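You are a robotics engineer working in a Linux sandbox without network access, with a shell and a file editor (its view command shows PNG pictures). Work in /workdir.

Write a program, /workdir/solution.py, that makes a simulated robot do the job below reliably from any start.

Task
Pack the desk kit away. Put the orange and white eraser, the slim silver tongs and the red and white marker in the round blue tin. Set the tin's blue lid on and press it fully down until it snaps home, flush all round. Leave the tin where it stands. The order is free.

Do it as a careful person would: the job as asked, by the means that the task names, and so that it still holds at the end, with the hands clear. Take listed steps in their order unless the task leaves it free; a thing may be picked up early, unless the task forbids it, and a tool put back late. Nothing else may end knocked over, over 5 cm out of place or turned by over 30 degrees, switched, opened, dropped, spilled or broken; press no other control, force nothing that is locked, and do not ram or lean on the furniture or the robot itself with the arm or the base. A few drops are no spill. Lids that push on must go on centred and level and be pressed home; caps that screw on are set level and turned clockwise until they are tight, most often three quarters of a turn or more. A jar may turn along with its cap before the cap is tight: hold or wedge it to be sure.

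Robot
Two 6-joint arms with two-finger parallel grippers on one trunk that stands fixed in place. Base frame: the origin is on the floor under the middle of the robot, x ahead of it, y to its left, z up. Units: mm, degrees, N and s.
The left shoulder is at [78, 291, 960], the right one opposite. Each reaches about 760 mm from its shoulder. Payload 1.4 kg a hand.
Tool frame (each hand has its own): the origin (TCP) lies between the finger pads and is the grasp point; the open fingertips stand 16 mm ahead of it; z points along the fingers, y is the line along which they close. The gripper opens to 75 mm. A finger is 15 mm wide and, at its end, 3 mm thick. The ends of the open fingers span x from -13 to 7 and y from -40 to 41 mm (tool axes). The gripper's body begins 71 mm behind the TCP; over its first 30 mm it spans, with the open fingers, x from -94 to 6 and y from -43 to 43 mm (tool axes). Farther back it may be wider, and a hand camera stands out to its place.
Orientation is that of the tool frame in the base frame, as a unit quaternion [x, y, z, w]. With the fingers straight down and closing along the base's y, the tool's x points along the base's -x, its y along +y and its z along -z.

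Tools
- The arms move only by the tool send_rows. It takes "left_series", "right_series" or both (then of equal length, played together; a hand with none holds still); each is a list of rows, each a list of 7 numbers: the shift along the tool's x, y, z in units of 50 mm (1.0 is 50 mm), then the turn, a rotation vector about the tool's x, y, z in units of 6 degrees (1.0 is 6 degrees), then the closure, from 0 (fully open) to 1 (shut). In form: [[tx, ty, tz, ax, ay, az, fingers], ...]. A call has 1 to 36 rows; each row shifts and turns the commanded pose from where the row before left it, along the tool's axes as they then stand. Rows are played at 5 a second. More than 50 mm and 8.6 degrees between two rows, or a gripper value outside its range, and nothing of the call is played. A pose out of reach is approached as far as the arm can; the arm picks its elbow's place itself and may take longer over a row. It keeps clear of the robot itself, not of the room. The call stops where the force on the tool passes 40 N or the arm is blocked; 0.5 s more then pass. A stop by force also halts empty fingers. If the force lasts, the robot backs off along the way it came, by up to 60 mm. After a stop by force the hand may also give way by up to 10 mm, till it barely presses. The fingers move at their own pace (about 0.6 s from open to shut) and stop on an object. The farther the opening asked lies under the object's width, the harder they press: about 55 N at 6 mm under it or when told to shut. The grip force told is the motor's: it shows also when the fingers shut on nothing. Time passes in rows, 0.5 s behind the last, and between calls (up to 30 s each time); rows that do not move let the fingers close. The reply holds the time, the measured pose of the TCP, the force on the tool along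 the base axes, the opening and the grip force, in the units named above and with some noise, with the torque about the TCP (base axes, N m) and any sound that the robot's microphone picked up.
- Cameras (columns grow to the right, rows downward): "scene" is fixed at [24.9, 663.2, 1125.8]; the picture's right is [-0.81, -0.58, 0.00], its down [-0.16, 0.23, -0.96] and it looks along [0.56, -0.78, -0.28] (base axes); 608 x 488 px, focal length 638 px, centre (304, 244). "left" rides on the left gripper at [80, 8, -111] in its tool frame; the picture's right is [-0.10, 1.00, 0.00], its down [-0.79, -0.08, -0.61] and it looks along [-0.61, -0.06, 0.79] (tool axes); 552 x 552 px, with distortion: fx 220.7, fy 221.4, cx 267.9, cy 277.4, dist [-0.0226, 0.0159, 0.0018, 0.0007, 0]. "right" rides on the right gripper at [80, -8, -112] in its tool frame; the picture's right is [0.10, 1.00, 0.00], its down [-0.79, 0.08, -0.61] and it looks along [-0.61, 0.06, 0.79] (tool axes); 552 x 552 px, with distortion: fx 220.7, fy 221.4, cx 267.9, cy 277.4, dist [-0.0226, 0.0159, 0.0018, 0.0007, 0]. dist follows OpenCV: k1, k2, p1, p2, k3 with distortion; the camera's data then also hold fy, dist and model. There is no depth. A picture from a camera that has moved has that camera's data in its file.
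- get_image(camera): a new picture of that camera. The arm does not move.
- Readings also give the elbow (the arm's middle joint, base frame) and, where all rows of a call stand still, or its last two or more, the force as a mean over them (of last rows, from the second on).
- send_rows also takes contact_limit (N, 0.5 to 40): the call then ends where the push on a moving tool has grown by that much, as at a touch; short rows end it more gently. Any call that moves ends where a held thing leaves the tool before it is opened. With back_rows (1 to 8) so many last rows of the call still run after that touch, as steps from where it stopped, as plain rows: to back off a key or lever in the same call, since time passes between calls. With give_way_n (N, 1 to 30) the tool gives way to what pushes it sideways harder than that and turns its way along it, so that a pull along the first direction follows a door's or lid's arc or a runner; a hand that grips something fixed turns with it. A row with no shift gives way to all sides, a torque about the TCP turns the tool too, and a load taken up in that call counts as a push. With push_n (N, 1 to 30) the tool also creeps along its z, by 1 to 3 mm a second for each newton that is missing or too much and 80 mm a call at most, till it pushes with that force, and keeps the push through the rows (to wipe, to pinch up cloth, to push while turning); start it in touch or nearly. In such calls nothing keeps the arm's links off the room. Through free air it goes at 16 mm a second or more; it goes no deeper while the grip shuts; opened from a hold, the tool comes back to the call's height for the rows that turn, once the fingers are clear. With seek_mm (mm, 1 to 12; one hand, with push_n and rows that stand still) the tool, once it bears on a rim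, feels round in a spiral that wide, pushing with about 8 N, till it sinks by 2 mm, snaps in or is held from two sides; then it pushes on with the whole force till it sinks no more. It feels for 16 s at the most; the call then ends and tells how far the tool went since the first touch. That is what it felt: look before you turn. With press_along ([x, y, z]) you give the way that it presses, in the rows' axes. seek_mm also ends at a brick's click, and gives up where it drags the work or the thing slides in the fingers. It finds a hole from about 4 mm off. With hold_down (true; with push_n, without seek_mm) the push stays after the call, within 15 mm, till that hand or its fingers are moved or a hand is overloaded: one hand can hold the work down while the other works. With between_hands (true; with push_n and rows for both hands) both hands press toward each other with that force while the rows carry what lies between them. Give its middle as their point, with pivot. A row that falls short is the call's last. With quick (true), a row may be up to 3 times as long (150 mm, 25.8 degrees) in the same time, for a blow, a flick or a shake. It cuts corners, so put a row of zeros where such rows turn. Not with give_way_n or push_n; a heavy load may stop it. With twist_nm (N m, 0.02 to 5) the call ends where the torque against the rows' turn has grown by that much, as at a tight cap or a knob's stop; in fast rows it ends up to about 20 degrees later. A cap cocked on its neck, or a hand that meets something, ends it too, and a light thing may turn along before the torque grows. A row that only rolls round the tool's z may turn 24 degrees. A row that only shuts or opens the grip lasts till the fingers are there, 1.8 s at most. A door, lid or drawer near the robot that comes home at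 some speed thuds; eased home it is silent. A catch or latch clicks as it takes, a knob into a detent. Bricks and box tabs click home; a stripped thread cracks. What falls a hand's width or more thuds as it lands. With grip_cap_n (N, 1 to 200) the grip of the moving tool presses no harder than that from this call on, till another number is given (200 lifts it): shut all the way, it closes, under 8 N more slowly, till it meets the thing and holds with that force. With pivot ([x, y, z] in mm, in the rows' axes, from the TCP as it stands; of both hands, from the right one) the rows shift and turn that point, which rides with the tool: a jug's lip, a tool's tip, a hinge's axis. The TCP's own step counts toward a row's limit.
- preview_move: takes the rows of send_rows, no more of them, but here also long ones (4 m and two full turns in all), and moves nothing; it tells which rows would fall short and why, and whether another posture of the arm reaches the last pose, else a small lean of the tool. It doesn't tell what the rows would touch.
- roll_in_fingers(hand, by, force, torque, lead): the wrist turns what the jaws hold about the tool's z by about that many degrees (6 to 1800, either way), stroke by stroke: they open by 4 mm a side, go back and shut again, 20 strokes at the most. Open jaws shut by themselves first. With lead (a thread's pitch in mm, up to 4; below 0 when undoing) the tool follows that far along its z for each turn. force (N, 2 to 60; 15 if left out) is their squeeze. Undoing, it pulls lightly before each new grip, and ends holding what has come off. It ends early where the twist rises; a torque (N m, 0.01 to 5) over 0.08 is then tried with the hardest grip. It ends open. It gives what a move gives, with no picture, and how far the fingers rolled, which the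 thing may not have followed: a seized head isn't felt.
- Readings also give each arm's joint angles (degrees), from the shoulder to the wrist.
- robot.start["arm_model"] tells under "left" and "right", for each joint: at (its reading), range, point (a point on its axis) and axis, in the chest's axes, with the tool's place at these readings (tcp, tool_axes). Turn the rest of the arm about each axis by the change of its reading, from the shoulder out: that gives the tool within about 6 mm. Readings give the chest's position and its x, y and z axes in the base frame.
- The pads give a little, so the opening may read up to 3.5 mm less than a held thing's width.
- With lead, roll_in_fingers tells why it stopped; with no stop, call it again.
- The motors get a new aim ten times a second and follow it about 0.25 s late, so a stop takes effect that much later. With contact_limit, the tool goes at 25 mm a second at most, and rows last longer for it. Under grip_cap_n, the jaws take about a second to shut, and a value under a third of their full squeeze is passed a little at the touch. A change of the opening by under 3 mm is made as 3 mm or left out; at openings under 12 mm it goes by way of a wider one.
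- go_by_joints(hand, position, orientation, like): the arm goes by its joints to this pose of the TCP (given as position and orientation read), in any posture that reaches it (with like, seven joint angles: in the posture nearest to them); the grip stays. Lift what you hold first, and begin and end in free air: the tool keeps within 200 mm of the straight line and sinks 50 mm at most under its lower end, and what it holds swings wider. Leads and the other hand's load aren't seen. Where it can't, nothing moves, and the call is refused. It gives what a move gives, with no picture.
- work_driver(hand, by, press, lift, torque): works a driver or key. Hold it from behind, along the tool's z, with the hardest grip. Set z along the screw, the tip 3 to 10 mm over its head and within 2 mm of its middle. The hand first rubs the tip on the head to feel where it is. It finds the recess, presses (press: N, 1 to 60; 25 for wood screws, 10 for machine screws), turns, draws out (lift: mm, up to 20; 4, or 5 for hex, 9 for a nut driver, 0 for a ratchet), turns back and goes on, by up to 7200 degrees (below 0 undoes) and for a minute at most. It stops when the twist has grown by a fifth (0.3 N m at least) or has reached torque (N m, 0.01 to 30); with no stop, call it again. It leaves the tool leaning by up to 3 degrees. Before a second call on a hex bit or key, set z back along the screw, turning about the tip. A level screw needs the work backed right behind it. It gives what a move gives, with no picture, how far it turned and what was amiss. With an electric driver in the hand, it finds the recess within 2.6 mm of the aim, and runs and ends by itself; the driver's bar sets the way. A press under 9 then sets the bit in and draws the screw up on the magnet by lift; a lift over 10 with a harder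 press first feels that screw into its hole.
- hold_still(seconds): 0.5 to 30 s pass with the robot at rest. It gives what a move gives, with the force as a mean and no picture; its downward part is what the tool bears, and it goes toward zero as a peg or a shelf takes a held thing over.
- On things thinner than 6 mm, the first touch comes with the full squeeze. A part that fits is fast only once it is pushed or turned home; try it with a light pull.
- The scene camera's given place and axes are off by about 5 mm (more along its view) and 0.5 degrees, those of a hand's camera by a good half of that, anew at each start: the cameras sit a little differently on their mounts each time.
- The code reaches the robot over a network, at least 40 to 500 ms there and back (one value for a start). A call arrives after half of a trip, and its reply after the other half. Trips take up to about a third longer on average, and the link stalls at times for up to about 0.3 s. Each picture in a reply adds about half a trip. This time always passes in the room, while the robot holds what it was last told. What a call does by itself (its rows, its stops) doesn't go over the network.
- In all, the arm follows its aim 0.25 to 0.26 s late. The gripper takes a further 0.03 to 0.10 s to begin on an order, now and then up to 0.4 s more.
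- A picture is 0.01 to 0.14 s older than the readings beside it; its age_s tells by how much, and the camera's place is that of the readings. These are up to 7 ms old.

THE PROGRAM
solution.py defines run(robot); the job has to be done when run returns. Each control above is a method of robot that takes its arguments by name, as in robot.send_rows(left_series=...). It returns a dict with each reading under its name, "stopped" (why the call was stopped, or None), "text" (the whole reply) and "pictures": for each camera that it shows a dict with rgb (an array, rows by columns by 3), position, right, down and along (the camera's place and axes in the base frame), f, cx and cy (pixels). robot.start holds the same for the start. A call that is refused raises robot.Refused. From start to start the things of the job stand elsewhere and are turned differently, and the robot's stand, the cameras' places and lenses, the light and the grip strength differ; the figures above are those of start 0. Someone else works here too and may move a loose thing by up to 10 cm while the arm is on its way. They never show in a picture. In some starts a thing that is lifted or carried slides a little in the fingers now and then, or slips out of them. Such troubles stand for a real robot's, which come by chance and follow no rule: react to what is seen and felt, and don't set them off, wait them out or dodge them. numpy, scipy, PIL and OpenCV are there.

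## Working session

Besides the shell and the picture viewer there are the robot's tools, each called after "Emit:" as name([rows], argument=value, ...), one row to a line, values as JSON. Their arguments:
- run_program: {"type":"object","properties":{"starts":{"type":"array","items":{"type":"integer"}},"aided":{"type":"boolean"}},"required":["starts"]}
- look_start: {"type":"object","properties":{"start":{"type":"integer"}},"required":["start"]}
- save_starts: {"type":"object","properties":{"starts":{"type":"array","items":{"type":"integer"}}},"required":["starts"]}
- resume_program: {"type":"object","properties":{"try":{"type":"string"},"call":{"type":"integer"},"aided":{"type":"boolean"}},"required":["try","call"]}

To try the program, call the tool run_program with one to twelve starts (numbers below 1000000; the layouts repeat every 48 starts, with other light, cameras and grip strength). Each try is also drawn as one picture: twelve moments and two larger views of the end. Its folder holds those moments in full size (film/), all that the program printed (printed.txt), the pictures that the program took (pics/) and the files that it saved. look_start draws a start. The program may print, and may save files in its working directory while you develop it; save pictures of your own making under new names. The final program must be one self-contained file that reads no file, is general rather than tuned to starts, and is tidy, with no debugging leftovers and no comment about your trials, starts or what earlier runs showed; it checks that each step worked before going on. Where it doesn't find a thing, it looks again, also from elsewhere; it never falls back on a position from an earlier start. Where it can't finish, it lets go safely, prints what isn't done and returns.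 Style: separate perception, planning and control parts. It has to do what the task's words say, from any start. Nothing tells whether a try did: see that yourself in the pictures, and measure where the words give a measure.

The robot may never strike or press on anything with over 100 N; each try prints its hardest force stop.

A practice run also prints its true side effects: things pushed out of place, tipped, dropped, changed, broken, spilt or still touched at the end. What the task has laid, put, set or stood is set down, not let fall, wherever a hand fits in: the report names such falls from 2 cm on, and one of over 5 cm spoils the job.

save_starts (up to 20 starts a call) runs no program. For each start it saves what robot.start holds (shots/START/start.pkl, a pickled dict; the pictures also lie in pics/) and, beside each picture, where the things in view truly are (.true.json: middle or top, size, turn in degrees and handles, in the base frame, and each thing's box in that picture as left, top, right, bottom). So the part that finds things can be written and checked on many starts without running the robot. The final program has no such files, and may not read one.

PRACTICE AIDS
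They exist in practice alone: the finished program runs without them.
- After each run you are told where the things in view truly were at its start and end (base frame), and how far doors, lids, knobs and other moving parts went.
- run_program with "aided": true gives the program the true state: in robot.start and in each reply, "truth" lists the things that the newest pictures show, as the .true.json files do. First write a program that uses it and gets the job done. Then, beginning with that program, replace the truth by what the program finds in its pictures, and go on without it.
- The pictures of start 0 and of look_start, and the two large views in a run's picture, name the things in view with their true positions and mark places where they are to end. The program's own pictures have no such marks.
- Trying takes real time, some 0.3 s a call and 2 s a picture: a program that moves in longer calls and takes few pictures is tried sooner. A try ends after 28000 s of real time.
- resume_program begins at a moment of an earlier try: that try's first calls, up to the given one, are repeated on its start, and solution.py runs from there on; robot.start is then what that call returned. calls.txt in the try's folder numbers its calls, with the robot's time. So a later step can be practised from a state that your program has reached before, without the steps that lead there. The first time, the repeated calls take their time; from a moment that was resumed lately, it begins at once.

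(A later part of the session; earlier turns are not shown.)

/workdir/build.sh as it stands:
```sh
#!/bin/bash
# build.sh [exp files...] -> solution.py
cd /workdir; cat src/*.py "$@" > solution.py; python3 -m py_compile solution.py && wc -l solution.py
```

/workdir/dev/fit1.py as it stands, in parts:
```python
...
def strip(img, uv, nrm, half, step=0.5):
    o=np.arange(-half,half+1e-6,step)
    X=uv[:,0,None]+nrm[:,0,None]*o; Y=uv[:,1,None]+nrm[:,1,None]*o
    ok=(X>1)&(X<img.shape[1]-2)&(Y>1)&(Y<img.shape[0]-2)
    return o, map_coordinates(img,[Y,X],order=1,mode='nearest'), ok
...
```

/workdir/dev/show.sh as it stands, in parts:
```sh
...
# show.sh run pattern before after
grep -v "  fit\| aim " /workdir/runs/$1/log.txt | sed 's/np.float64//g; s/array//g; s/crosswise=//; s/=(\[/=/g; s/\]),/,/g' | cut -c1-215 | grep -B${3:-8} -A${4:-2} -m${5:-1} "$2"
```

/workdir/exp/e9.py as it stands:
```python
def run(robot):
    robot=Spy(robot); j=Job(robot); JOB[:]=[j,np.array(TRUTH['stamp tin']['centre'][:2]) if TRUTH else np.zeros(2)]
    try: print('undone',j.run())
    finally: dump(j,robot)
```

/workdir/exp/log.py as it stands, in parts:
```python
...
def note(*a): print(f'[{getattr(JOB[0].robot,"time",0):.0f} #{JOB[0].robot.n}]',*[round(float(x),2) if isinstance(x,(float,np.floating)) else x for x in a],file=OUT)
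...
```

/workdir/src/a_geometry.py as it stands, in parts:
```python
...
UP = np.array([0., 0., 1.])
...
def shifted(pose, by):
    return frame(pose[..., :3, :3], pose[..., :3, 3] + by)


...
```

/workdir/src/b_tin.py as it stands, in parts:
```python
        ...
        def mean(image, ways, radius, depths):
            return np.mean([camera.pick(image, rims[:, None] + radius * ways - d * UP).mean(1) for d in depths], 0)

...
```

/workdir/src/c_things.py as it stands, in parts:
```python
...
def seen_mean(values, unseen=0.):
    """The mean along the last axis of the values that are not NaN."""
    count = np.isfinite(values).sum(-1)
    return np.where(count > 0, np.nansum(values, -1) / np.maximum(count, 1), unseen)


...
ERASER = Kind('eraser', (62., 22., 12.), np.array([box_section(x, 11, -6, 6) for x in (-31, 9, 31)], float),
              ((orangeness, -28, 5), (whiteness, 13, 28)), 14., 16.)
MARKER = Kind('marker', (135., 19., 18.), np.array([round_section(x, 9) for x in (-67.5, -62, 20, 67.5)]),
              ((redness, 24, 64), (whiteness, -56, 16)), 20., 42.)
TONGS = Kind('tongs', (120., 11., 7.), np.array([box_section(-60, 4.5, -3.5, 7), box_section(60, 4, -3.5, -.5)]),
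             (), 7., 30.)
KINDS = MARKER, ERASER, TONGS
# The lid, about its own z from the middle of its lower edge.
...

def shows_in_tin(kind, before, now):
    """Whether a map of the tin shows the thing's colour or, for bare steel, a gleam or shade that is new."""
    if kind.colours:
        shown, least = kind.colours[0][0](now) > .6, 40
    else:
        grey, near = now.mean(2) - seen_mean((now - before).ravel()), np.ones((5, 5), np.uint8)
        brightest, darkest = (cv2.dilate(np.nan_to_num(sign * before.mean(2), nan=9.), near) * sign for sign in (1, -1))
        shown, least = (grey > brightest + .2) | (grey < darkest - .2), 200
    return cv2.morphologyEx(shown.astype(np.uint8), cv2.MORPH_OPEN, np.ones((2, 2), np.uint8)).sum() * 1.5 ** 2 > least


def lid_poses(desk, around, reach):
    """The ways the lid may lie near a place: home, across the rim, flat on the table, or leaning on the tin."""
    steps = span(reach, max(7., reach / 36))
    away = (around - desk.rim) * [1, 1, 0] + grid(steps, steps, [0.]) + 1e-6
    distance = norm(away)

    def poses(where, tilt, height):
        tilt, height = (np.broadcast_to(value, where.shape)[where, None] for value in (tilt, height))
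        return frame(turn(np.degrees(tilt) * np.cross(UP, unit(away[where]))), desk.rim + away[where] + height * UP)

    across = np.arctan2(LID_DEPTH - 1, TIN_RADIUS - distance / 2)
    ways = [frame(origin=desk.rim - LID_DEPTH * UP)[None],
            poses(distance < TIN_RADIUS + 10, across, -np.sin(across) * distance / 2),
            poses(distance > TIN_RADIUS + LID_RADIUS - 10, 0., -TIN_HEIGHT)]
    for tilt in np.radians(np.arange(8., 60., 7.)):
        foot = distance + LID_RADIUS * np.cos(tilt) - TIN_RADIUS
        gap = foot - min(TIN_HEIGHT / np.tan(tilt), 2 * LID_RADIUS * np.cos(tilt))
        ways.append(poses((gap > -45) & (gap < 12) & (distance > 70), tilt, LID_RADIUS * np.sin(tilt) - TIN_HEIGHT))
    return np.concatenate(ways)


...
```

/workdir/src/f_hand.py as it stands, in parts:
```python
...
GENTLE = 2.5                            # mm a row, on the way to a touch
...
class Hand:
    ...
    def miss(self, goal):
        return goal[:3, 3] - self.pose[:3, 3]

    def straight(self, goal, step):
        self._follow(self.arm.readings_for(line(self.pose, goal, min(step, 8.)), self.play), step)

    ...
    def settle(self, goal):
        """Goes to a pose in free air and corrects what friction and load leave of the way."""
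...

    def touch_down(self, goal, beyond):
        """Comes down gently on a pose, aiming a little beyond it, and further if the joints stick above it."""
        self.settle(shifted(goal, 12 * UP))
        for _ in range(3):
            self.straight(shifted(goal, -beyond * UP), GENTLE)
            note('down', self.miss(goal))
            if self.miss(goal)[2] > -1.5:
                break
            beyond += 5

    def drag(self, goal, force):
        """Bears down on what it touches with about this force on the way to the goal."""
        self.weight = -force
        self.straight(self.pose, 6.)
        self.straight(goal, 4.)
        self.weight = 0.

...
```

```bash
cd /workdir && cat src/b_tin.py
```

```text
# ======================================================================================
# Perception
# ======================================================================================

def develop(picture):
    """A Camera with the colour cast taken out. A hand's camera has the grey gripper to go by."""
    camera = Camera(picture)
    rgb = camera.rgb.astype(np.float32)
    sample = rgb[380:, 215:325] if 'dist' in picture else rgb
    sample = cv2.blur(sample, (5, 5))[::3, ::3].reshape(-1, 3)
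    usable = (sample.max(1) < 245) & (sample.min(1) > 12)
    if usable.sum() > 50:
        tints = sample[usable] / sample[usable].mean(1, keepdims=True)
        coolness = tints[:, 2] - tints[:, 0]
        low, high = np.percentile(coolness, (55, 85))
        rgb = rgb / tints[(coolness >= low) & (coolness <= high)].mean(0)
    camera.rgb = rgb
    camera.levels = np.log(cv2.GaussianBlur(rgb, (0, 0), .8) + 12).transpose(2, 0, 1).copy()
    return camera


def blank_hand(camera, mount, opening):
    """Blanks what a hand's picture shows of the hand itself, and its corners, where the lens is not true."""
    points = hand_points(opening)
    fingers = points[:, 2] > -70
    wrist = grid([-94., 6.], [-45., 45.], [-71., -125.])
    rows, columns = np.indices(camera.rgb.shape[:2])
    blank = (np.hypot(columns - camera.middle[0], rows - camera.middle[1]) > 1.4 * camera.focal[0]).astype(np.uint8)
    for part in (points[fingers & (points[:, 1] > 0)], points[fingers & (points[:, 1] < 0)], wrist):
        pixels = camera.at(mount).project(part)
        cv2.fillConvexPoly(blank, cv2.convexHull(pixels[pixels[:, 0] > -1e3].astype(np.int32)), 1)
    camera.levels[:, cv2.dilate(blank, np.ones((7, 7), np.uint8)) > 0] = np.nan


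def blueness(rgb):
    """0 to 1: how clearly each pixel has the blue of the tin and its lid."""
    smooth = cv2.GaussianBlur(rgb, (0, 0), .7)
    red, blue = smooth[..., 0], smooth[..., 2]
    return np.clip(((blue - red) / (blue + red + 20) - .15) / .12, 0, 1)


def log_grey(rgb):
    return np.log(cv2.GaussianBlur(rgb.mean(2), (0, 0), .6) + 10)


def thin_lines(rgb):
    """0 to 1: nearness to a thin bright line."""
    grey = log_grey(rgb)
    ridge = grey - cv2.morphologyEx(grey, cv2.MORPH_OPEN, np.ones((5, 5), np.uint8))
    return cv2.GaussianBlur(cv2.dilate(np.clip(ridge / .2, 0, 1), np.ones((3, 3), np.uint8)), (0, 0), 1.5)


def colour_edges(rgb):
    levels = np.log(cv2.GaussianBlur(rgb, (0, 0), .6) + 10)
    return np.sqrt((cv2.Sobel(levels, -1, 1, 0) ** 2 + cv2.Sobel(levels, -1, 0, 1) ** 2).mean(2))


def grid(*axes):
    return np.stack(np.meshgrid(*axes, indexing='ij'), -1).reshape(-1, len(axes))


def span(half, step):
    return step * np.arange(-round(half / step), round(half / step) + 1)


def search_tin(camera):
    """Roughly the middle of the open tin's rim, from one picture; None if nothing is blue."""
    blue, lines = blueness(camera.rgb), thin_lines(camera.rgb)

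    def score(rims):
        toward = bearing(camera.place - rims)[:, None]
        wide = np.degrees(np.arccos(np.clip(TIN_RADIUS / norm((camera.place - rims)[:, :2]), 0, 1)))[:, None]
        front = heading(toward + wide * np.linspace(-.85, .85, 13))
        sides = heading(toward + wide * np.array([-1., 1.]))
        around = heading(toward + np.arange(0., 360., 15.))

        def mean(image, ways, radius, depths):
            return np.mean([camera.pick(image, rims[:, None] + radius * ways - d * UP).mean(1) for d in depths], 0)

        wall = mean(blue, front, TIN_RADIUS, (7, 20, 40, 65, 78)) + .5 * mean(blue, sides, 92, (15, 40, 70))
        beside = mean(blue, sides, 106, (15, 40, 70)) + mean(blue, front, 103, (92,))
        mouth = mean(blue, around, 82, (0,)) + mean(blue, front, 95, (-4,))
        return (wall - .5 * beside - .6 * mouth + .4 * mean(lines, around, RIM_RADIUS, (0,))) / 1.9

    rims = grid(np.arange(200., 900., 14), np.arange(-600., 600., 14), np.arange(700., 925., 14))
    rims = rims[camera.pick(blue, rims - 45 * UP) + camera.pick(blue, rims - 70 * UP) > 0]
    if not len(rims):
        return None
    best = rims[np.argsort(-score(rims))[:6]]
    for step in (5., 2.):
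        rims = (best[:, None] + grid(*[span(3 * step, step)] * 3)).reshape(-1, 3)
        best = rims[np.argsort(-score(rims))[:2]]
    return best[0]


def ring_misfit(camera, pixels, centre, radius):
    """How many pixels these picture points lie off a level circle."""
    out = camera.on_level(pixels, centre[2]) - centre
    out = unit(out)
    nearest = camera.project(centre + radius * out)
    along = unit(camera.project(centre + radius * out + np.cross(UP, out)) - nearest + 1e-9)
    gap = pixels - nearest
    return gap[:, 0] * along[:, 1] - gap[:, 1] * along[:, 0]


def crossing_profiles(camera, image, ring, half):
    """The image's profiles across a closed curve: the pixels, the values and which are in view."""
    curve = camera.project(ring)
    along = unit(np.roll(curve, -1, 0) - np.roll(curve, 1, 0) + 1e-9)
    pixels = curve[:, None] + along[:, None, ::-1] * [1, -1] * span(half, .5)[:, None]
    values = map_coordinates(image, [pixels[..., 1], pixels[..., 0]], order=1, mode='nearest')
    return pixels, values, camera.inside(pixels, 3)


def strongest_peaks(pixels, response, least, keep):
    """The places of each profile's highest peaks, to a fraction of a pixel."""
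    before, here, after = response[:, :-2], response[:, 1:-1], response[:, 2:]
    height = np.where((here > before) & (here >= after) & (here > least), here, 0)
    rows = np.repeat(np.arange(len(height)), keep)
    columns = np.argsort(-height, axis=1)[:, :keep].ravel()
    found = height[rows, columns] > 0
    at = rows[found], columns[found]
    part = .5 * (before[at] - after[at]) / (before[at] - 2 * here[at] + after[at])
    return pixels[:, 1:-1][at] + part[:, None] * (pixels[:, 2:][at] - pixels[:, 1:-1][at])


def aim_at_rim(camera, rim, doubt):
    """The turn (up to `doubt` degrees) and advance of the camera that bring the tin where it shows."""
    blue, lines = blueness(camera.rgb), thin_lines(camera.rgb)
    wall = np.vstack([circle(rim - depth * UP, TIN_RADIUS, 40) for depth in (8, 25, 50, 75)])
    wall = wall[dot((wall - rim)[:, :2], (camera.place - wall)[:, :2]) > 0]
    points = np.vstack([circle(rim, RIM_RADIUS, 90), circle(rim, 90., 40), wall]) - camera.place
    view = unit(rim - camera.place)
    side = unit(np.cross(view, [.01, 0., 1.]))
    turns = grid(span(doubt, .5), span(doubt, .5)) @ np.array([side, np.cross(view, side)])
    best = -np.inf, None
    for advance in span(2.5 * doubt, 7.):
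        seen = (points - advance * view) @ turn(turns) + camera.place
        colour = camera.pick(blue, seen[:, 90:])
        scores = (camera.pick(lines, seen[:, :90]).mean(1) - .7 * colour[:, :40].mean(1)
                  + .7 * colour[:, 40:].sum(1) / max(len(wall), 40))
        if scores.max() > best[0]:
            best = scores.max(), np.r_[advance * view, turns[scores.argmax()]]
    return best[1]


def trace_rim(camera, rim, doubt):
    """The pixels of the rim's bright line and the camera that fits them, or None if too few show."""
    grey, change = log_grey(camera.rgb), aim_at_rim(camera, rim, doubt)
    for half, slack in ((10, 2.), (7, 1.), (4, .5)):
        pixels, values, seen = crossing_profiles(camera.nudged(change), grey, circle(rim, RIM_RADIUS, 240), half + 2.5)
        ridge = np.minimum(values[:, 5:-5] - values[:, :-10], values[:, 5:-5] - values[:, 10:]) * seen[:, 5:-5]
        found = strongest_peaks(pixels[:, 5:-5], ridge, .05, 2)
        if len(found) < 60:
            return None
        change = least_squares(
            lambda c: np.r_[ring_misfit(camera.nudged(c), found, rim, RIM_RADIUS), c * [.03, .03, .03, .1, .1, 1]],
            change, loss='cauchy', f_scale=slack).x
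    fitted = camera.nudged(change)
    found = found[np.abs(ring_misfit(fitted, found, rim, RIM_RADIUS)) < .8]
    sectors = np.unique(bearing(fitted.on_level(found, rim[2]) - rim) // 15) if len(found) else []
    return (found, fitted) if len(found) >= 110 and len(sectors) >= 16 else None


def rim_in(camera, rim):
    """Where a camera whose pose is known shows the rim now, or None if too little of it shows."""
    traced = trace_rim(camera, rim, 4.)
    if traced:
        shift = least_squares(lambda s: ring_misfit(camera, traced[0], rim + [*s, 0], RIM_RADIUS), np.zeros(2)).x
        return rim + [*shift, 0]
    return None


def mount_shift(views):
    """How far a hand's camera sits from its given place, by where the open fingers show."""
    edges = np.sqrt(np.median([colour_edges(view.camera.rgb) for view in views], 0))
    strokes = [((5, 42.2, 12), (5, 45.3, -7), 12), ((5, 47.4, -13), (5, 60.8, -45), 18),
               ((5, 62.7, -53), (5, 62.7, -58), 4), ((-10, 37.6, 12), (-40, 39.8, -18), 12),
               ((5, 40.7, 18), (5, 40.7, 18), 3)]
    outline = np.vstack([np.linspace(*stroke) for stroke in strokes])
    outline = np.vstack([outline, outline * [1, -1, 1]])
    camera = views[0].camera.at(views[0].mount)
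    shifts = grid(span(12, 1.), span(7, 1.), span(12, 1.))
    rough, fine = (cv2.GaussianBlur(edges, (0, 0), blur) for blur in (1.2, .6))
    first = shifts[camera.pick(rough, outline - shifts[:, None]).mean(1).argmax()]
    return minimize(lambda shift: -map_coordinates(fine, camera.project(outline - shift).T[::-1], order=1).mean(),
                    first, method='Nelder-Mead',
                    options=dict(initial_simplex=first + .7 * np.eye(4, 3), xatol=.02, fatol=1e-5)).x


@dataclass
class View:
    """A hand's picture with the state of the arm that took it."""
    camera: Camera
    arm: Arm
    q: np.ndarray
    play: np.ndarray
    mount: np.ndarray

    def placed(self, errors=None):
        return self.arm.true_camera(self.camera, self.q, self.play, self.mount, errors)


def calibrate(arm, sightings, rim, doubt):
    """Fits the arm's errors, and the rim's place within `doubt`, to pairs of a view and its rim pixels.

    Returns that place and each pair's misfit.
    """
    def unpack(scaled):
        return rim + doubt * scaled[:3], RIM_RADIUS + .45 * scaled[3], arm.USUAL + arm.SPREAD * scaled[4:]

    def misfits(scaled):
        centre, radius, errors = unpack(scaled)
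        return [ring_misfit(view.placed(errors), pixels[::3], centre, radius) for view, pixels in sightings]

    def residuals(scaled):
        return np.concatenate([scaled] + [m / np.sqrt(len(m)) / .12 for m in misfits(scaled)])

    first = np.r_[np.zeros(4), (arm.errors - arm.USUAL) / arm.SPREAD]
    scaled = least_squares(residuals, first, method='lm', xtol=1e-4, ftol=1e-4).x
    centre, _, arm.errors = unpack(scaled)
    return centre, np.array([np.sqrt(np.mean(m ** 2)) for m in misfits(scaled)])
```

```bash
cd /workdir && for r in 027_start162 027_start180 027_start170 027_start149; do echo "== $r"; grep -v "  fit\| aim " runs/$r/log.txt | sed 's/np.float64//g; s/array//g' | grep -n "truth held\|truth set\|!!\|TROUBLE\|locate\|inside\|shut" | cut -c1-210; done
```

```text
== 027_start162
13:[148 #88] shut 15.3 [-2.2  3.1 -1.7]
14:[152 #90]    !! ['stopped in row 8 (left hand): the held thing left the tool; the commanded pose is now the measured one']
15:[152 #90] TROUBLE marker it slipped out of the fingers [ 90.2 293.  -17.5]
16:[166 #100] locate marker 0.84 [667.8 216.1 729.6]
23:[188 #111] shut 18.9 [-9.7 -1.6 -1.9]
24:[192 #114]    truth held marker true-model(out,left,up) [-6.5  2.4 -3.5] tilt 3 model tilt 2.74 z [774.0, 793.0]
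29:[207 #121]    truth set marker true-model(out,left,up) [-7.  -9.2 -2.8] tilt 19 model tilt 18.64 z [763.0, 794.0]
31:[225 #131]    inside marker pen [ -6.5 -57.8 -59. ] yaw 173.0 tilt 45 [725.0, 776.0] (seen)
37:[252 #143] shut 21.1 [ 5.5 -1.   0.9]
38:[256 #146]    truth held eraser true-model(out,left,up) [-0.1 -0.5  0.4] tilt 2 model tilt 1.2 z [773.0, 785.0]
44:[274 #156]    truth set eraser true-model(out,left,up) [ 0.6 -2.   1.5] tilt 3 model tilt 6.97 z [770.0, 784.0]
46:[298 #168]    inside marker pen [ -6.5 -57.8 -60. ] yaw 173.0 tilt 45 [725.0, 776.0] (seen)
47:[298 #168]    inside eraser [ 27.4 -60.7 -53. ] yaw 176.0 tilt 15 [744.0, 770.0] (seen)
55:[320 #179]    !! ['stopped in row 1 (left hand): the force on the tool passed its limit at 40 N (the readings are from after the stop); the commanded pose is now the measured one']
56:[321 #180] shut 6.9 [-11.5   0.8  -2.6]
57:[325 #183]    truth held tongs true-model(out,left,up) [-4.2 -3.9 -1.9] tilt 2 model tilt 1.65 z [772.0, 778.0]
63:[340 #192]    truth set tongs true-model(out,left,up) [-3.8 -3.7 -0.1] tilt 14 model tilt 16.12 z [766.0, 774.0]
65:[358 #202]    inside marker pen [ -6.5 -57.8 -60. ] yaw 173.0 tilt 44 [725.0, 775.0] (seen)
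66:[358 #202]    inside eraser [ 27.4 -60.7 -53. ] yaw 176.0 tilt 16 [743.0, 771.0] (seen)
67:[358 #202]    inside stamp tongs [  2.9 -43.1 -42. ] yaw -96.0 tilt 0 [767.0, 770.0] (seen)
== 027_start180
12:[139 #94] locate marker 0.87 [629.4 219.1 734.6]
20:[160 #104] shut 15.2 [-3.3  0.4  2.4]
21:[163 #107]    truth held marker true-model(out,left,up) [0.8 1.9 1.3] tilt 2 model tilt 0.51 z [769.0, 789.0]
27:[178 #115]    truth set marker true-model(out,left,up) [-2.1  0.8  1.3] tilt 19 model tilt 19.66 z [762.0, 793.0]
29:[194 #125]    inside marker pen [  0. -38. -34.] yaw 176.0 tilt 18 [764.0, 787.0] (seen)
35:[214 #136] shut 20.8 [-0.7  2.6  1.8]
36:[217 #139]    truth held eraser true-model(out,left,up) [-1.9  1.9  0.8] tilt 2 model tilt 0.86 z [774.0, 787.0]
40:[227 #145]    truth set eraser true-model(out,left,up) [-1.8 -1.6  0.5] tilt 8 model tilt 7.23 z [784.0, 800.0]
42:[242 #155]    inside marker pen [ -2.5 -58.  -57. ] yaw 178.0 tilt 113 [738.0, 768.0] (seen)
43:[242 #155]    inside eraser [ 23.7 -50.6 -42. ] yaw -1.0 tilt 70 [755.0, 782.0] (seen)
49:[258 #165] shut 6.8 [-4.8 -0.4  1.4]
50:[261 #167]    !! ['stopped in row 8 (left hand): the held thing left the tool; the commanded pose is now the measured one']
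51:[261 #167] TROUBLE tongs it slipped out of the fingers [-31.3 230.6 -18.3]
52:[274 #177] locate tongs 0.87 [540.  254.  729.1]
57:[288 #185] shut 6.8 [-2.2  0.4  1.4]
58:[291 #188]    truth held tongs true-model(out,left,up) [-2.6 -2.2  0.8] tilt 0 model tilt 0.72 z [772.0, 775.0]
64:[305 #197]    truth set tongs true-model(out,left,up) [-1.1 -0.4  1.9] tilt 5 model tilt 4.42 z [764.0, 776.0]
66:[322 #207]    inside marker pen [ -3.5 -58.9 -61. ] yaw 177.0 tilt 125 [727.0, 770.0] (seen)
67:[322 #207]    inside eraser [ 38.7 -52.  -50. ] yaw -3.0 tilt 71 [744.0, 776.0] (seen)
68:[322 #207]    inside stamp tongs [ -8.  -36.8 -42. ] yaw -88.0 tilt 0 [767.0, 770.0] (seen)
== 027_start170
10:[132 #86] shut 15.5 [-1.1  2.2  1.1]
11:[135 #89]    truth held marker true-model(out,left,up) [-1.3 -0.5  0.2] tilt 1 model tilt 0.61 z [769.0, 788.0]
16:[148 #96]    truth set marker true-model(out,left,up) [-1.  -0.3 -1.2] tilt 23 model tilt 24.43 z [757.0, 808.0]
18:[164 #106]    inside marker pen [  1.5 -58.1 -57. ] yaw -177.0 tilt 122 [737.0, 768.0] (seen)
24:[188 #118] shut 20.9 [-0.8 -1.3  1.4]
25:[192 #121]    truth held eraser true-model(out,left,up) [1.6 1.  2.1] tilt 4 model tilt 0.65 z [776.0, 789.0]
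30:[204 #128]    truth set eraser true-model(out,left,up) [ 1.8 -0.6  2. ] tilt 2 model tilt 5.86 z [776.0, 789.0]
32:[227 #140]    inside marker pen [  1.5 -58.1 -58. ] yaw -177.0 tilt 122 [737.0, 768.0] (seen)
33:[227 #140]    inside eraser [ 22.1 -74.6 -59. ] yaw 17.0 tilt 55 [729.0, 774.0] (seen)
38:[244 #151] locate tongs 0.87 [480.8 214.5 729.1]
43:[260 #160] shut 6.8 [ 0.1 -2.7  1.3]
44:[264 #163]    truth held tongs true-model(out,left,up) [ 0.6 -4.1 -0.1] tilt 1 model tilt 1.14 z [774.0, 777.0]
46:[268 #164]    !! ['heard: thud', 'stopped in row 6 (left hand): the held thing left the tool; the commanded pose is now the measured one']
47:[268 #164] TROUBLE tongs it slipped out of the fingers [-32.8 247.6  77.8]
48:[280 #174] locate tongs 0.87 [523.4 178.4 729.1]
53:[297 #183] shut 6.8 [-1.8  0.3  0.6]
54:[301 #186]    truth held tongs true-model(out,left,up) [-1.4 -1.3  3.3] tilt 176 model tilt 0.83 z [773.0, 783.0]
60:[317 #196]    truth set tongs true-model(out,left,up) [-1.5 -1.7  3.6] tilt 164 model tilt 16.34 z [764.0, 784.0]
62:[333 #206]    inside marker pen [  1.5 -58.1 -58. ] yaw -177.0 tilt 122 [737.0, 768.0] (seen)
63:[333 #206]    inside eraser [ 22.1 -74.6 -59. ] yaw 17.0 tilt 55 [729.0, 774.0] (seen)
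64:[333 #206]    inside stamp tongs [ -6.1 -40.9 -38. ] yaw -99.0 tilt 176 [766.0, 777.0] (seen)
== 027_start149
9:[128 #86] locate marker 0.75 [324.2 526.4 731.2]
14:[145 #96] shut 15.4 [-1.  -1.6  0.3]
15:[149 #99]    truth held marker true-model(out,left,up) [-1.9 -1.2  1.5] tilt 55 model tilt 0.22 z [771.0, 798.0]
21:[162 #107]    truth set marker true-model(out,left,up) [-0.  -1.6  5.2] tilt 50 model tilt 9.29 z [763.0, 791.0]
23:[177 #117]    inside marker pen [  1.1 -40.3 -33. ] yaw 47.0 tilt 54 [763.0, 791.0] (seen)
29:[197 #126] shut 21.6 [2.6 1.7 2.3]
30:[200 #129]    truth held eraser true-model(out,left,up) [ 3.  -0.1  2.5] tilt 1 model tilt 0.36 z [775.0, 788.0]
34:[211 #135]    truth set eraser true-model(out,left,up) [ 2.8 -1.1  2.2] tilt 7 model tilt 4.14 z [782.0, 797.0]
36:[228 #145]    inside marker pen [  2.  -58.8 -63. ] yaw 49.0 tilt 81 [724.0, 769.0] (seen)
37:[228 #145]    inside eraser [-34.6 -50.7 -51. ] yaw 47.0 tilt 70 [742.0, 777.0] (seen)
43:[244 #155] shut 7.0 [-1.6 -3.4  0.7]
44:[248 #158]    truth held tongs true-model(out,left,up) [-1.9 -3.9 -0.4] tilt 0 model tilt 1.39 z [775.0, 779.0]
50:[262 #166]    truth set tongs true-model(out,left,up) [ 2.3 -0.7  4. ] tilt 2 model tilt 3.78 z [774.0, 780.0]
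52:[278 #176]    inside marker pen [  2.  -58.8 -63. ] yaw 49.0 tilt 81 [724.0, 769.0] (seen)
53:[278 #176]    inside eraser [-34.6 -50.7 -51. ] yaw 47.0 tilt 70 [742.0, 777.0] (seen)
54:[278 #176]    inside stamp tongs [-12.1 -30.8 -39. ] yaw 30.0 tilt 90 [765.0, 776.0] (seen)
```

```bash
cd /workdir && sed 's/np.float64//g; s/array//g' runs/027_start162/log.txt | grep -v "  fit" | cut -c1-230 | sed -n '/\[298 /,/\[325 /p'; cat runs/027_start162/calls.txt | sed -n 170,184p | cut -c1-250; grep -l "passed its limit" runs/02[3-7]*/log.txt
```

```text
[298 #167] aim left [-0.1 -0.3  0.   0.3  0.1  0.2]
[298 #168]    seen in tin True
[298 #168]    inside marker pen [ -6.5 -57.8 -60. ] yaw 173.0 tilt 45 [725.0, 776.0] (seen)
[298 #168]    inside eraser [ 27.4 -60.7 -53. ] yaw 176.0 tilt 15 [744.0, 770.0] (seen)
[298 #168] tin None
[298 #168] plan left 0.84 Grasp(crosswise=False, lean=([43.8]), along=([6.5]), roll=([-0.4]), skew=([-0.9]), side=([-0.2]), margin=([13.1]))
[302 #169] aim left [-0.  -0.2 -0.   0.3  0.1 -0.2]
[306 #171] aim left [-0.3 -0.1 -0.1  0.1  0.1 -0.2]
[306 #172] recheck 0.77 ((0.68), ([1.7, 2.4]), (-0.8)) ((0.68), ([1.7, 2.4]), (-0.8))
[306 #172]    truth hover: true-prior [ 0.3 -1. ] true-seen [-0.9 -3.6]
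[314 #176] down [-0.2 -0.9 -2. ]
[316 #177] down [-0.1 -0.  -1.8]
[319 #178] down [-0.2 -0.3 -1.3]
[320 #179]    !! ['stopped in row 1 (left hand): the force on the tool passed its limit at 40 N (the readings are from after the stop); the commanded pose is now the measured one']
[321 #180] shut 6.9 [-11.5   0.8  -2.6]
[325 #183]    truth held tongs true-model(out,left,up) [-4.2 -3.9 -1.9] tilt 2 model tilt 1.65 z [772.0, 778.0]
170 305.1 s send_rows
171 306.1 s send_rows
172 306.4 s get_image
173 309.4 s send_rows
174 310.3 s send_rows
175 311.3 s send_rows
176 313.9 s send_rows
177 316.2 s send_rows
178 319.2 s send_rows
179 320.3 s send_rows
180 321.3 s send_rows
181 322.8 s send_rows
182 324.8 s send_rows
183 325.1 s get_image
184 329.7 s send_rows
runs/023_start106/log.txt
runs/023_start107/log.txt
runs/026_start162/log.txt
runs/027_start162/log.txt
```

```bash
cd /workdir && for r in 023_start106 023_start107 026_start162; do echo == $r; sed 's/np.float64//g; s/array//g' runs/$r/log.txt | grep -v "  fit" | cut -c1-200 | grep -B6 -A3 "passed its limit"; done; ls runs/027_start162; cat runs/027_start162/printed.txt | tail
```

```text
== 023_start106
[255 #151]    inside marker pen [  3.  -38.1 -34. ] yaw -180.0 tilt 0 [767.0, 785.0] (seen)
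[255 #151]    inside eraser [  0.1 -33.  -21. ] yaw -170.0 tilt 19 [778.0, 800.0] (seen)
[255 #152] tin [0.1 0.3 0. ]
[255 #152] plan left 0.49 Grasp(crosswise=False, lean=([40.]), along=([4.6]), roll=([0.3]), skew=([-1.2]), side=([0.8]), margin=([13.3]))
[263 #156] recheck 0.77 ((0.79), ([-0.8,  0.2]), (0.2)) ((0.79), ([-0.9,  0.2]), (0.2))
[263 #156]    truth hover: true-prior [1.  2.2] true-seen [0.1 2.3]
[268 #158]    !! ['stopped in row 4 (left hand): the force on the tool passed its limit at 40 N (the readings are from after the stop); the commanded pose is now the measured one']
[268 #158] down [0.8 0.4 1.7]
[270 #160] shut 6.8 [0.6 0.1 1.7]
[272 #162]    truth held tongs true-model(out,left,up) [ 1.4 -1.7  1.8] tilt 0 model tilt 0.89 z [774.0, 777.0]
== 023_start107
[170 #112] recheck 0.16 ((0.42), ([-0. , -2.9]), (-1.1))
[170 #112]    truth hover: true-prior [-2.6  0.7] true-seen None
[177 #118] locate eraser 0.87 [426.3 102.3 731. ]
[177 #118] plan left 0.48 Grasp(crosswise=False, lean=([37.]), along=([-0.8]), roll=([3.5]), skew=([-2.2]), side=([0.7]), margin=([10.9]))
[189 #122] recheck 0.26 ((0.44), ([-0.5, -0.3]), (-0.3))
[189 #122]    truth hover: true-prior [-0.6  0. ] true-seen None
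[194 #128]    !! ['stopped in row 2 (left hand): the force on the tool passed its limit at 40 N (the readings are from after the stop); the commanded pose is now the measured one']
[194 #128] down [-1.8  0.3  1.8]
[196 #130] shut 20.8 [0.3 1.4 1.9]
[198 #132]    truth held eraser true-model(out,left,up) [-0.1  0.6  1.7] tilt 1 model tilt 3.87 z [774.0, 786.0]
== 026_start162
[679 #380] aim left [ 0.1  0.1 -0.6  0.   0.1 -0.2]
[679 #381] recheck 0.77 ((0.72), ([2.5, 1.7]), (-0.8)) ((0.72), ([2.5, 1.7]), (-0.7))
[679 #381]    truth hover: true-prior [ 0.1 -1.2] true-seen [-2.1 -3.2]
[688 #386] down [ 1.9 -0.9 -1.9]
[690 #387] down [ 1.9 -1.  -1.7]
[693 #388] down [ 1.8 -0.8 -1. ]
[694 #389]    !! ['stopped in row 1 (left hand): the force on the tool passed its limit at 40 N (the readings are from after the stop); the commanded pose is now the measured one']
[695 #390] shut 6.9 [-3.5 -1.  -2.4]
[697 #392]    truth held tongs true-model(out,left,up) [-0.1 -3.5 -1.9] tilt 1 model tilt 0.69 z [771.0, 776.0]
[697 #392] release 0.45 air 0.0 [ -6.5 -36.7 -31.9]
calls.txt
film
film.png
log.pkl
log.txt
pics
printed.txt
solution.py
marker: it slipped out of the fingers
undone []
```

```bash
cd /workdir && python3 - <<'E'
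import glob,re
for f in sorted(glob.glob('runs/02[5-7]*/log.txt')):
    seq=[]
    for l in open(f):
        m=re.search(r'\] down \[(.*)\]',l)
        if m: seq.append(float(m.group(1).split()[2]))
        elif 'shut' in l or 'hover' in l:
            if len(seq)>1: print(f,seq,l.strip()[:60])
            seq=[]
        
E
```

```text
runs/025_start164/log.txt [-2.0, -1.3] [91 #56]    truth hover: true-prior [-1.   2.3] true-seen [-
runs/025_start20/log.txt [-1.5, -0.8] [80 #57]    truth hover: true-prior [-0.7  2.3] true-seen [ 
runs/026_start162/log.txt [-3.4, -3.6, -3.6] [149 #87] shut 15.5 [-6.7  3.8 -2.4]
runs/026_start162/log.txt [-1.9, -1.7, -1.0] [695 #390] shut 6.9 [-3.5 -1.  -2.4]
runs/026_start164/log.txt [-1.5, -0.7] [180 #102] shut 15.6 [-5.   0.4 -2.1]
runs/026_start165/log.txt [-1.8, -1.2] [149 #86] shut 15.5 [-2.3 -0.3  0.7]
runs/026_start171/log.txt [-1.6, -1.3] [128 #86] shut 18.8 [ 0.4 -1.8 -1. ]
runs/027_start162/log.txt [-3.0, -2.8, -2.4] [148 #88] shut 15.3 [-2.2  3.1 -1.7]
runs/027_start162/log.txt [-3.2, -2.7, -2.4] [188 #111] shut 18.9 [-9.7 -1.6 -1.9]
runs/027_start162/log.txt [-2.0, -1.8, -1.3] [321 #180] shut 6.9 [-11.5   0.8  -2.6]
runs/027_start180/log.txt [-2.3, -2.0, -1.5] [160 #104] shut 15.2 [-3.3  0.4  2.4]
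```

```bash
cd /workdir && sed 's/np.float64//g; s/array//g' runs/026_start168/log.txt | grep -v "  fit\| aim " | cut -c1-200 | grep "release\|lower\|truth set\|inside"; echo; grep -h "inside" runs/02[346]*/log.txt | wc -l
```

```text
[159 #98] release 0.23 air 0.0 [ -3.8 -37.5 -26.9]
[169 #102] lower -6.0 [-0.2  0.8 -0.4]
[171 #103] lower 2.0 [-2.9  2.1 -2.5]
[172 #104] lower 10.0 [-5.9  4.  -8.5]
[175 #105] lower 18.0 [ -8.7   4.7 -14.9]
[175 #106]    truth set marker true-model(out,left,up) [-4.5 -1.9  0.2] tilt 5 model tilt 4.55 z [766.0, 796.0]
[192 #116]    inside marker pen [ -1.1 -42.  -34. ] yaw -180.0 tilt 0 [767.0, 785.0] (seen)
[257 #145] release 0.19 air 0.0 [ -4.8 -36.6 -28.3]
[267 #149] lower -6.0 [-1.2  3.2 -2.5]
[269 #150] lower 2.0 [ -6.    5.2 -10.6]
[269 #151]    truth set eraser true-model(out,left,up) [-0.7 -1.8  2.3] tilt 7 model tilt 4.74 z [784.0, 802.0]
[286 #161]    inside marker pen [ -0.5 -57.  -57. ] yaw -179.0 tilt 91 [743.0, 764.0] (seen)
[286 #161]    inside eraser [ -5.1 -81.9 -70. ] yaw 178.0 tilt 90 [729.0, 751.0] (seen)
[305 #172] release 0.15 air 0.0 [  7.8 -37.1 -33.6]
[315 #176] lower -6.0 [-1.2  1.  -1.5]
[316 #177] lower 2.0 [-1.6  1.4 -2.9]
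[318 #178] lower 10.0 [-2.4  0.6 -5.7]
[320 #179] lower 18.0 [ -2.3   1.8 -12. ]
[320 #180]    truth set tongs true-model(out,left,up) [-0.6 -0.9  1.7] tilt 3 model tilt 5.82 z [766.0, 774.0]
[337 #190]    inside marker pen [ -0.5 -57.  -57. ] yaw -179.0 tilt 93 [742.0, 764.0] (seen)
[337 #190]    inside eraser [ -5.1 -81.9 -70. ] yaw 178.0 tilt 90 [729.0, 751.0] (seen)
[337 #190]    inside stamp tongs [  9.  -38.2 -42. ] yaw -94.0 tilt 0 [767.0, 770.0] (seen)

218
```

```bash
cd /workdir && python3 - <<'E'
import re
p='src/f_hand.py'; s=open(p).read()
old=s[s.index("    def touch_down"):s.index("    def drag")]
new='''    def touch_down(self, goal, beyond):
        """Comes down gently on a pose, aiming a little beyond it, and further if the joints stick above it."""
        self.settle(shifted(goal, 12 * UP))
        for further in (0, 5, 10):
            before = self.miss(goal)[2]
            self.straight(shifted(goal, -(beyond + further) * UP), GENTLE)
            note('down', self.miss(goal))
            if self.miss(goal)[2] > -2.5 or self.miss(goal)[2] < before + 1.2:
                break

'''
s=s.replace(old,new); open(p,'w').write(s)
p='src/c_things.py'; s=open(p).read()
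s=s.replace("KINDS = MARKER, ERASER, TONGS","KINDS = TONGS, ERASER, MARKER            # the one that rolls goes on top")
old=s[s.index("def shows_in_tin"):s.index("def lid_poses")]
new='''def shows_in_tin(kind, before, now):
    """Whether a map of the tin has more of the thing's colour or, for bare steel, a gleam or shade that is new."""
    def area(shown):
        return cv2.morphologyEx(shown.astype(np.uint8), cv2.MORPH_OPEN, np.ones((2, 2), np.uint8)).sum() * 1.5 ** 2

    if kind.colours:
        test = kind.colours[0][0]
        note('   areas', area(test(before) > .6), area(test(now) > .6))
        return area(test(now) > .6) > area(test(before) > .6) + 40
    grey, near = now.mean(2) - seen_mean((now - before).ravel()), np.ones((5, 5), np.uint8)
    brightest, darkest = (cv2.dilate(np.nan_to_num(sign * before.mean(2), nan=9.), near) * sign for sign in (1, -1))
    note('   areas', area((grey > brightest + .2) | (grey < darkest - .2)))
    return area((grey > brightest + .2) | (grey < darkest - .2)) > 200


'''
s=s.replace(old,new); open(p,'w').write(s)
E
./build.sh exp/log.py exp/e9.py
```

```text
1976 solution.py
```

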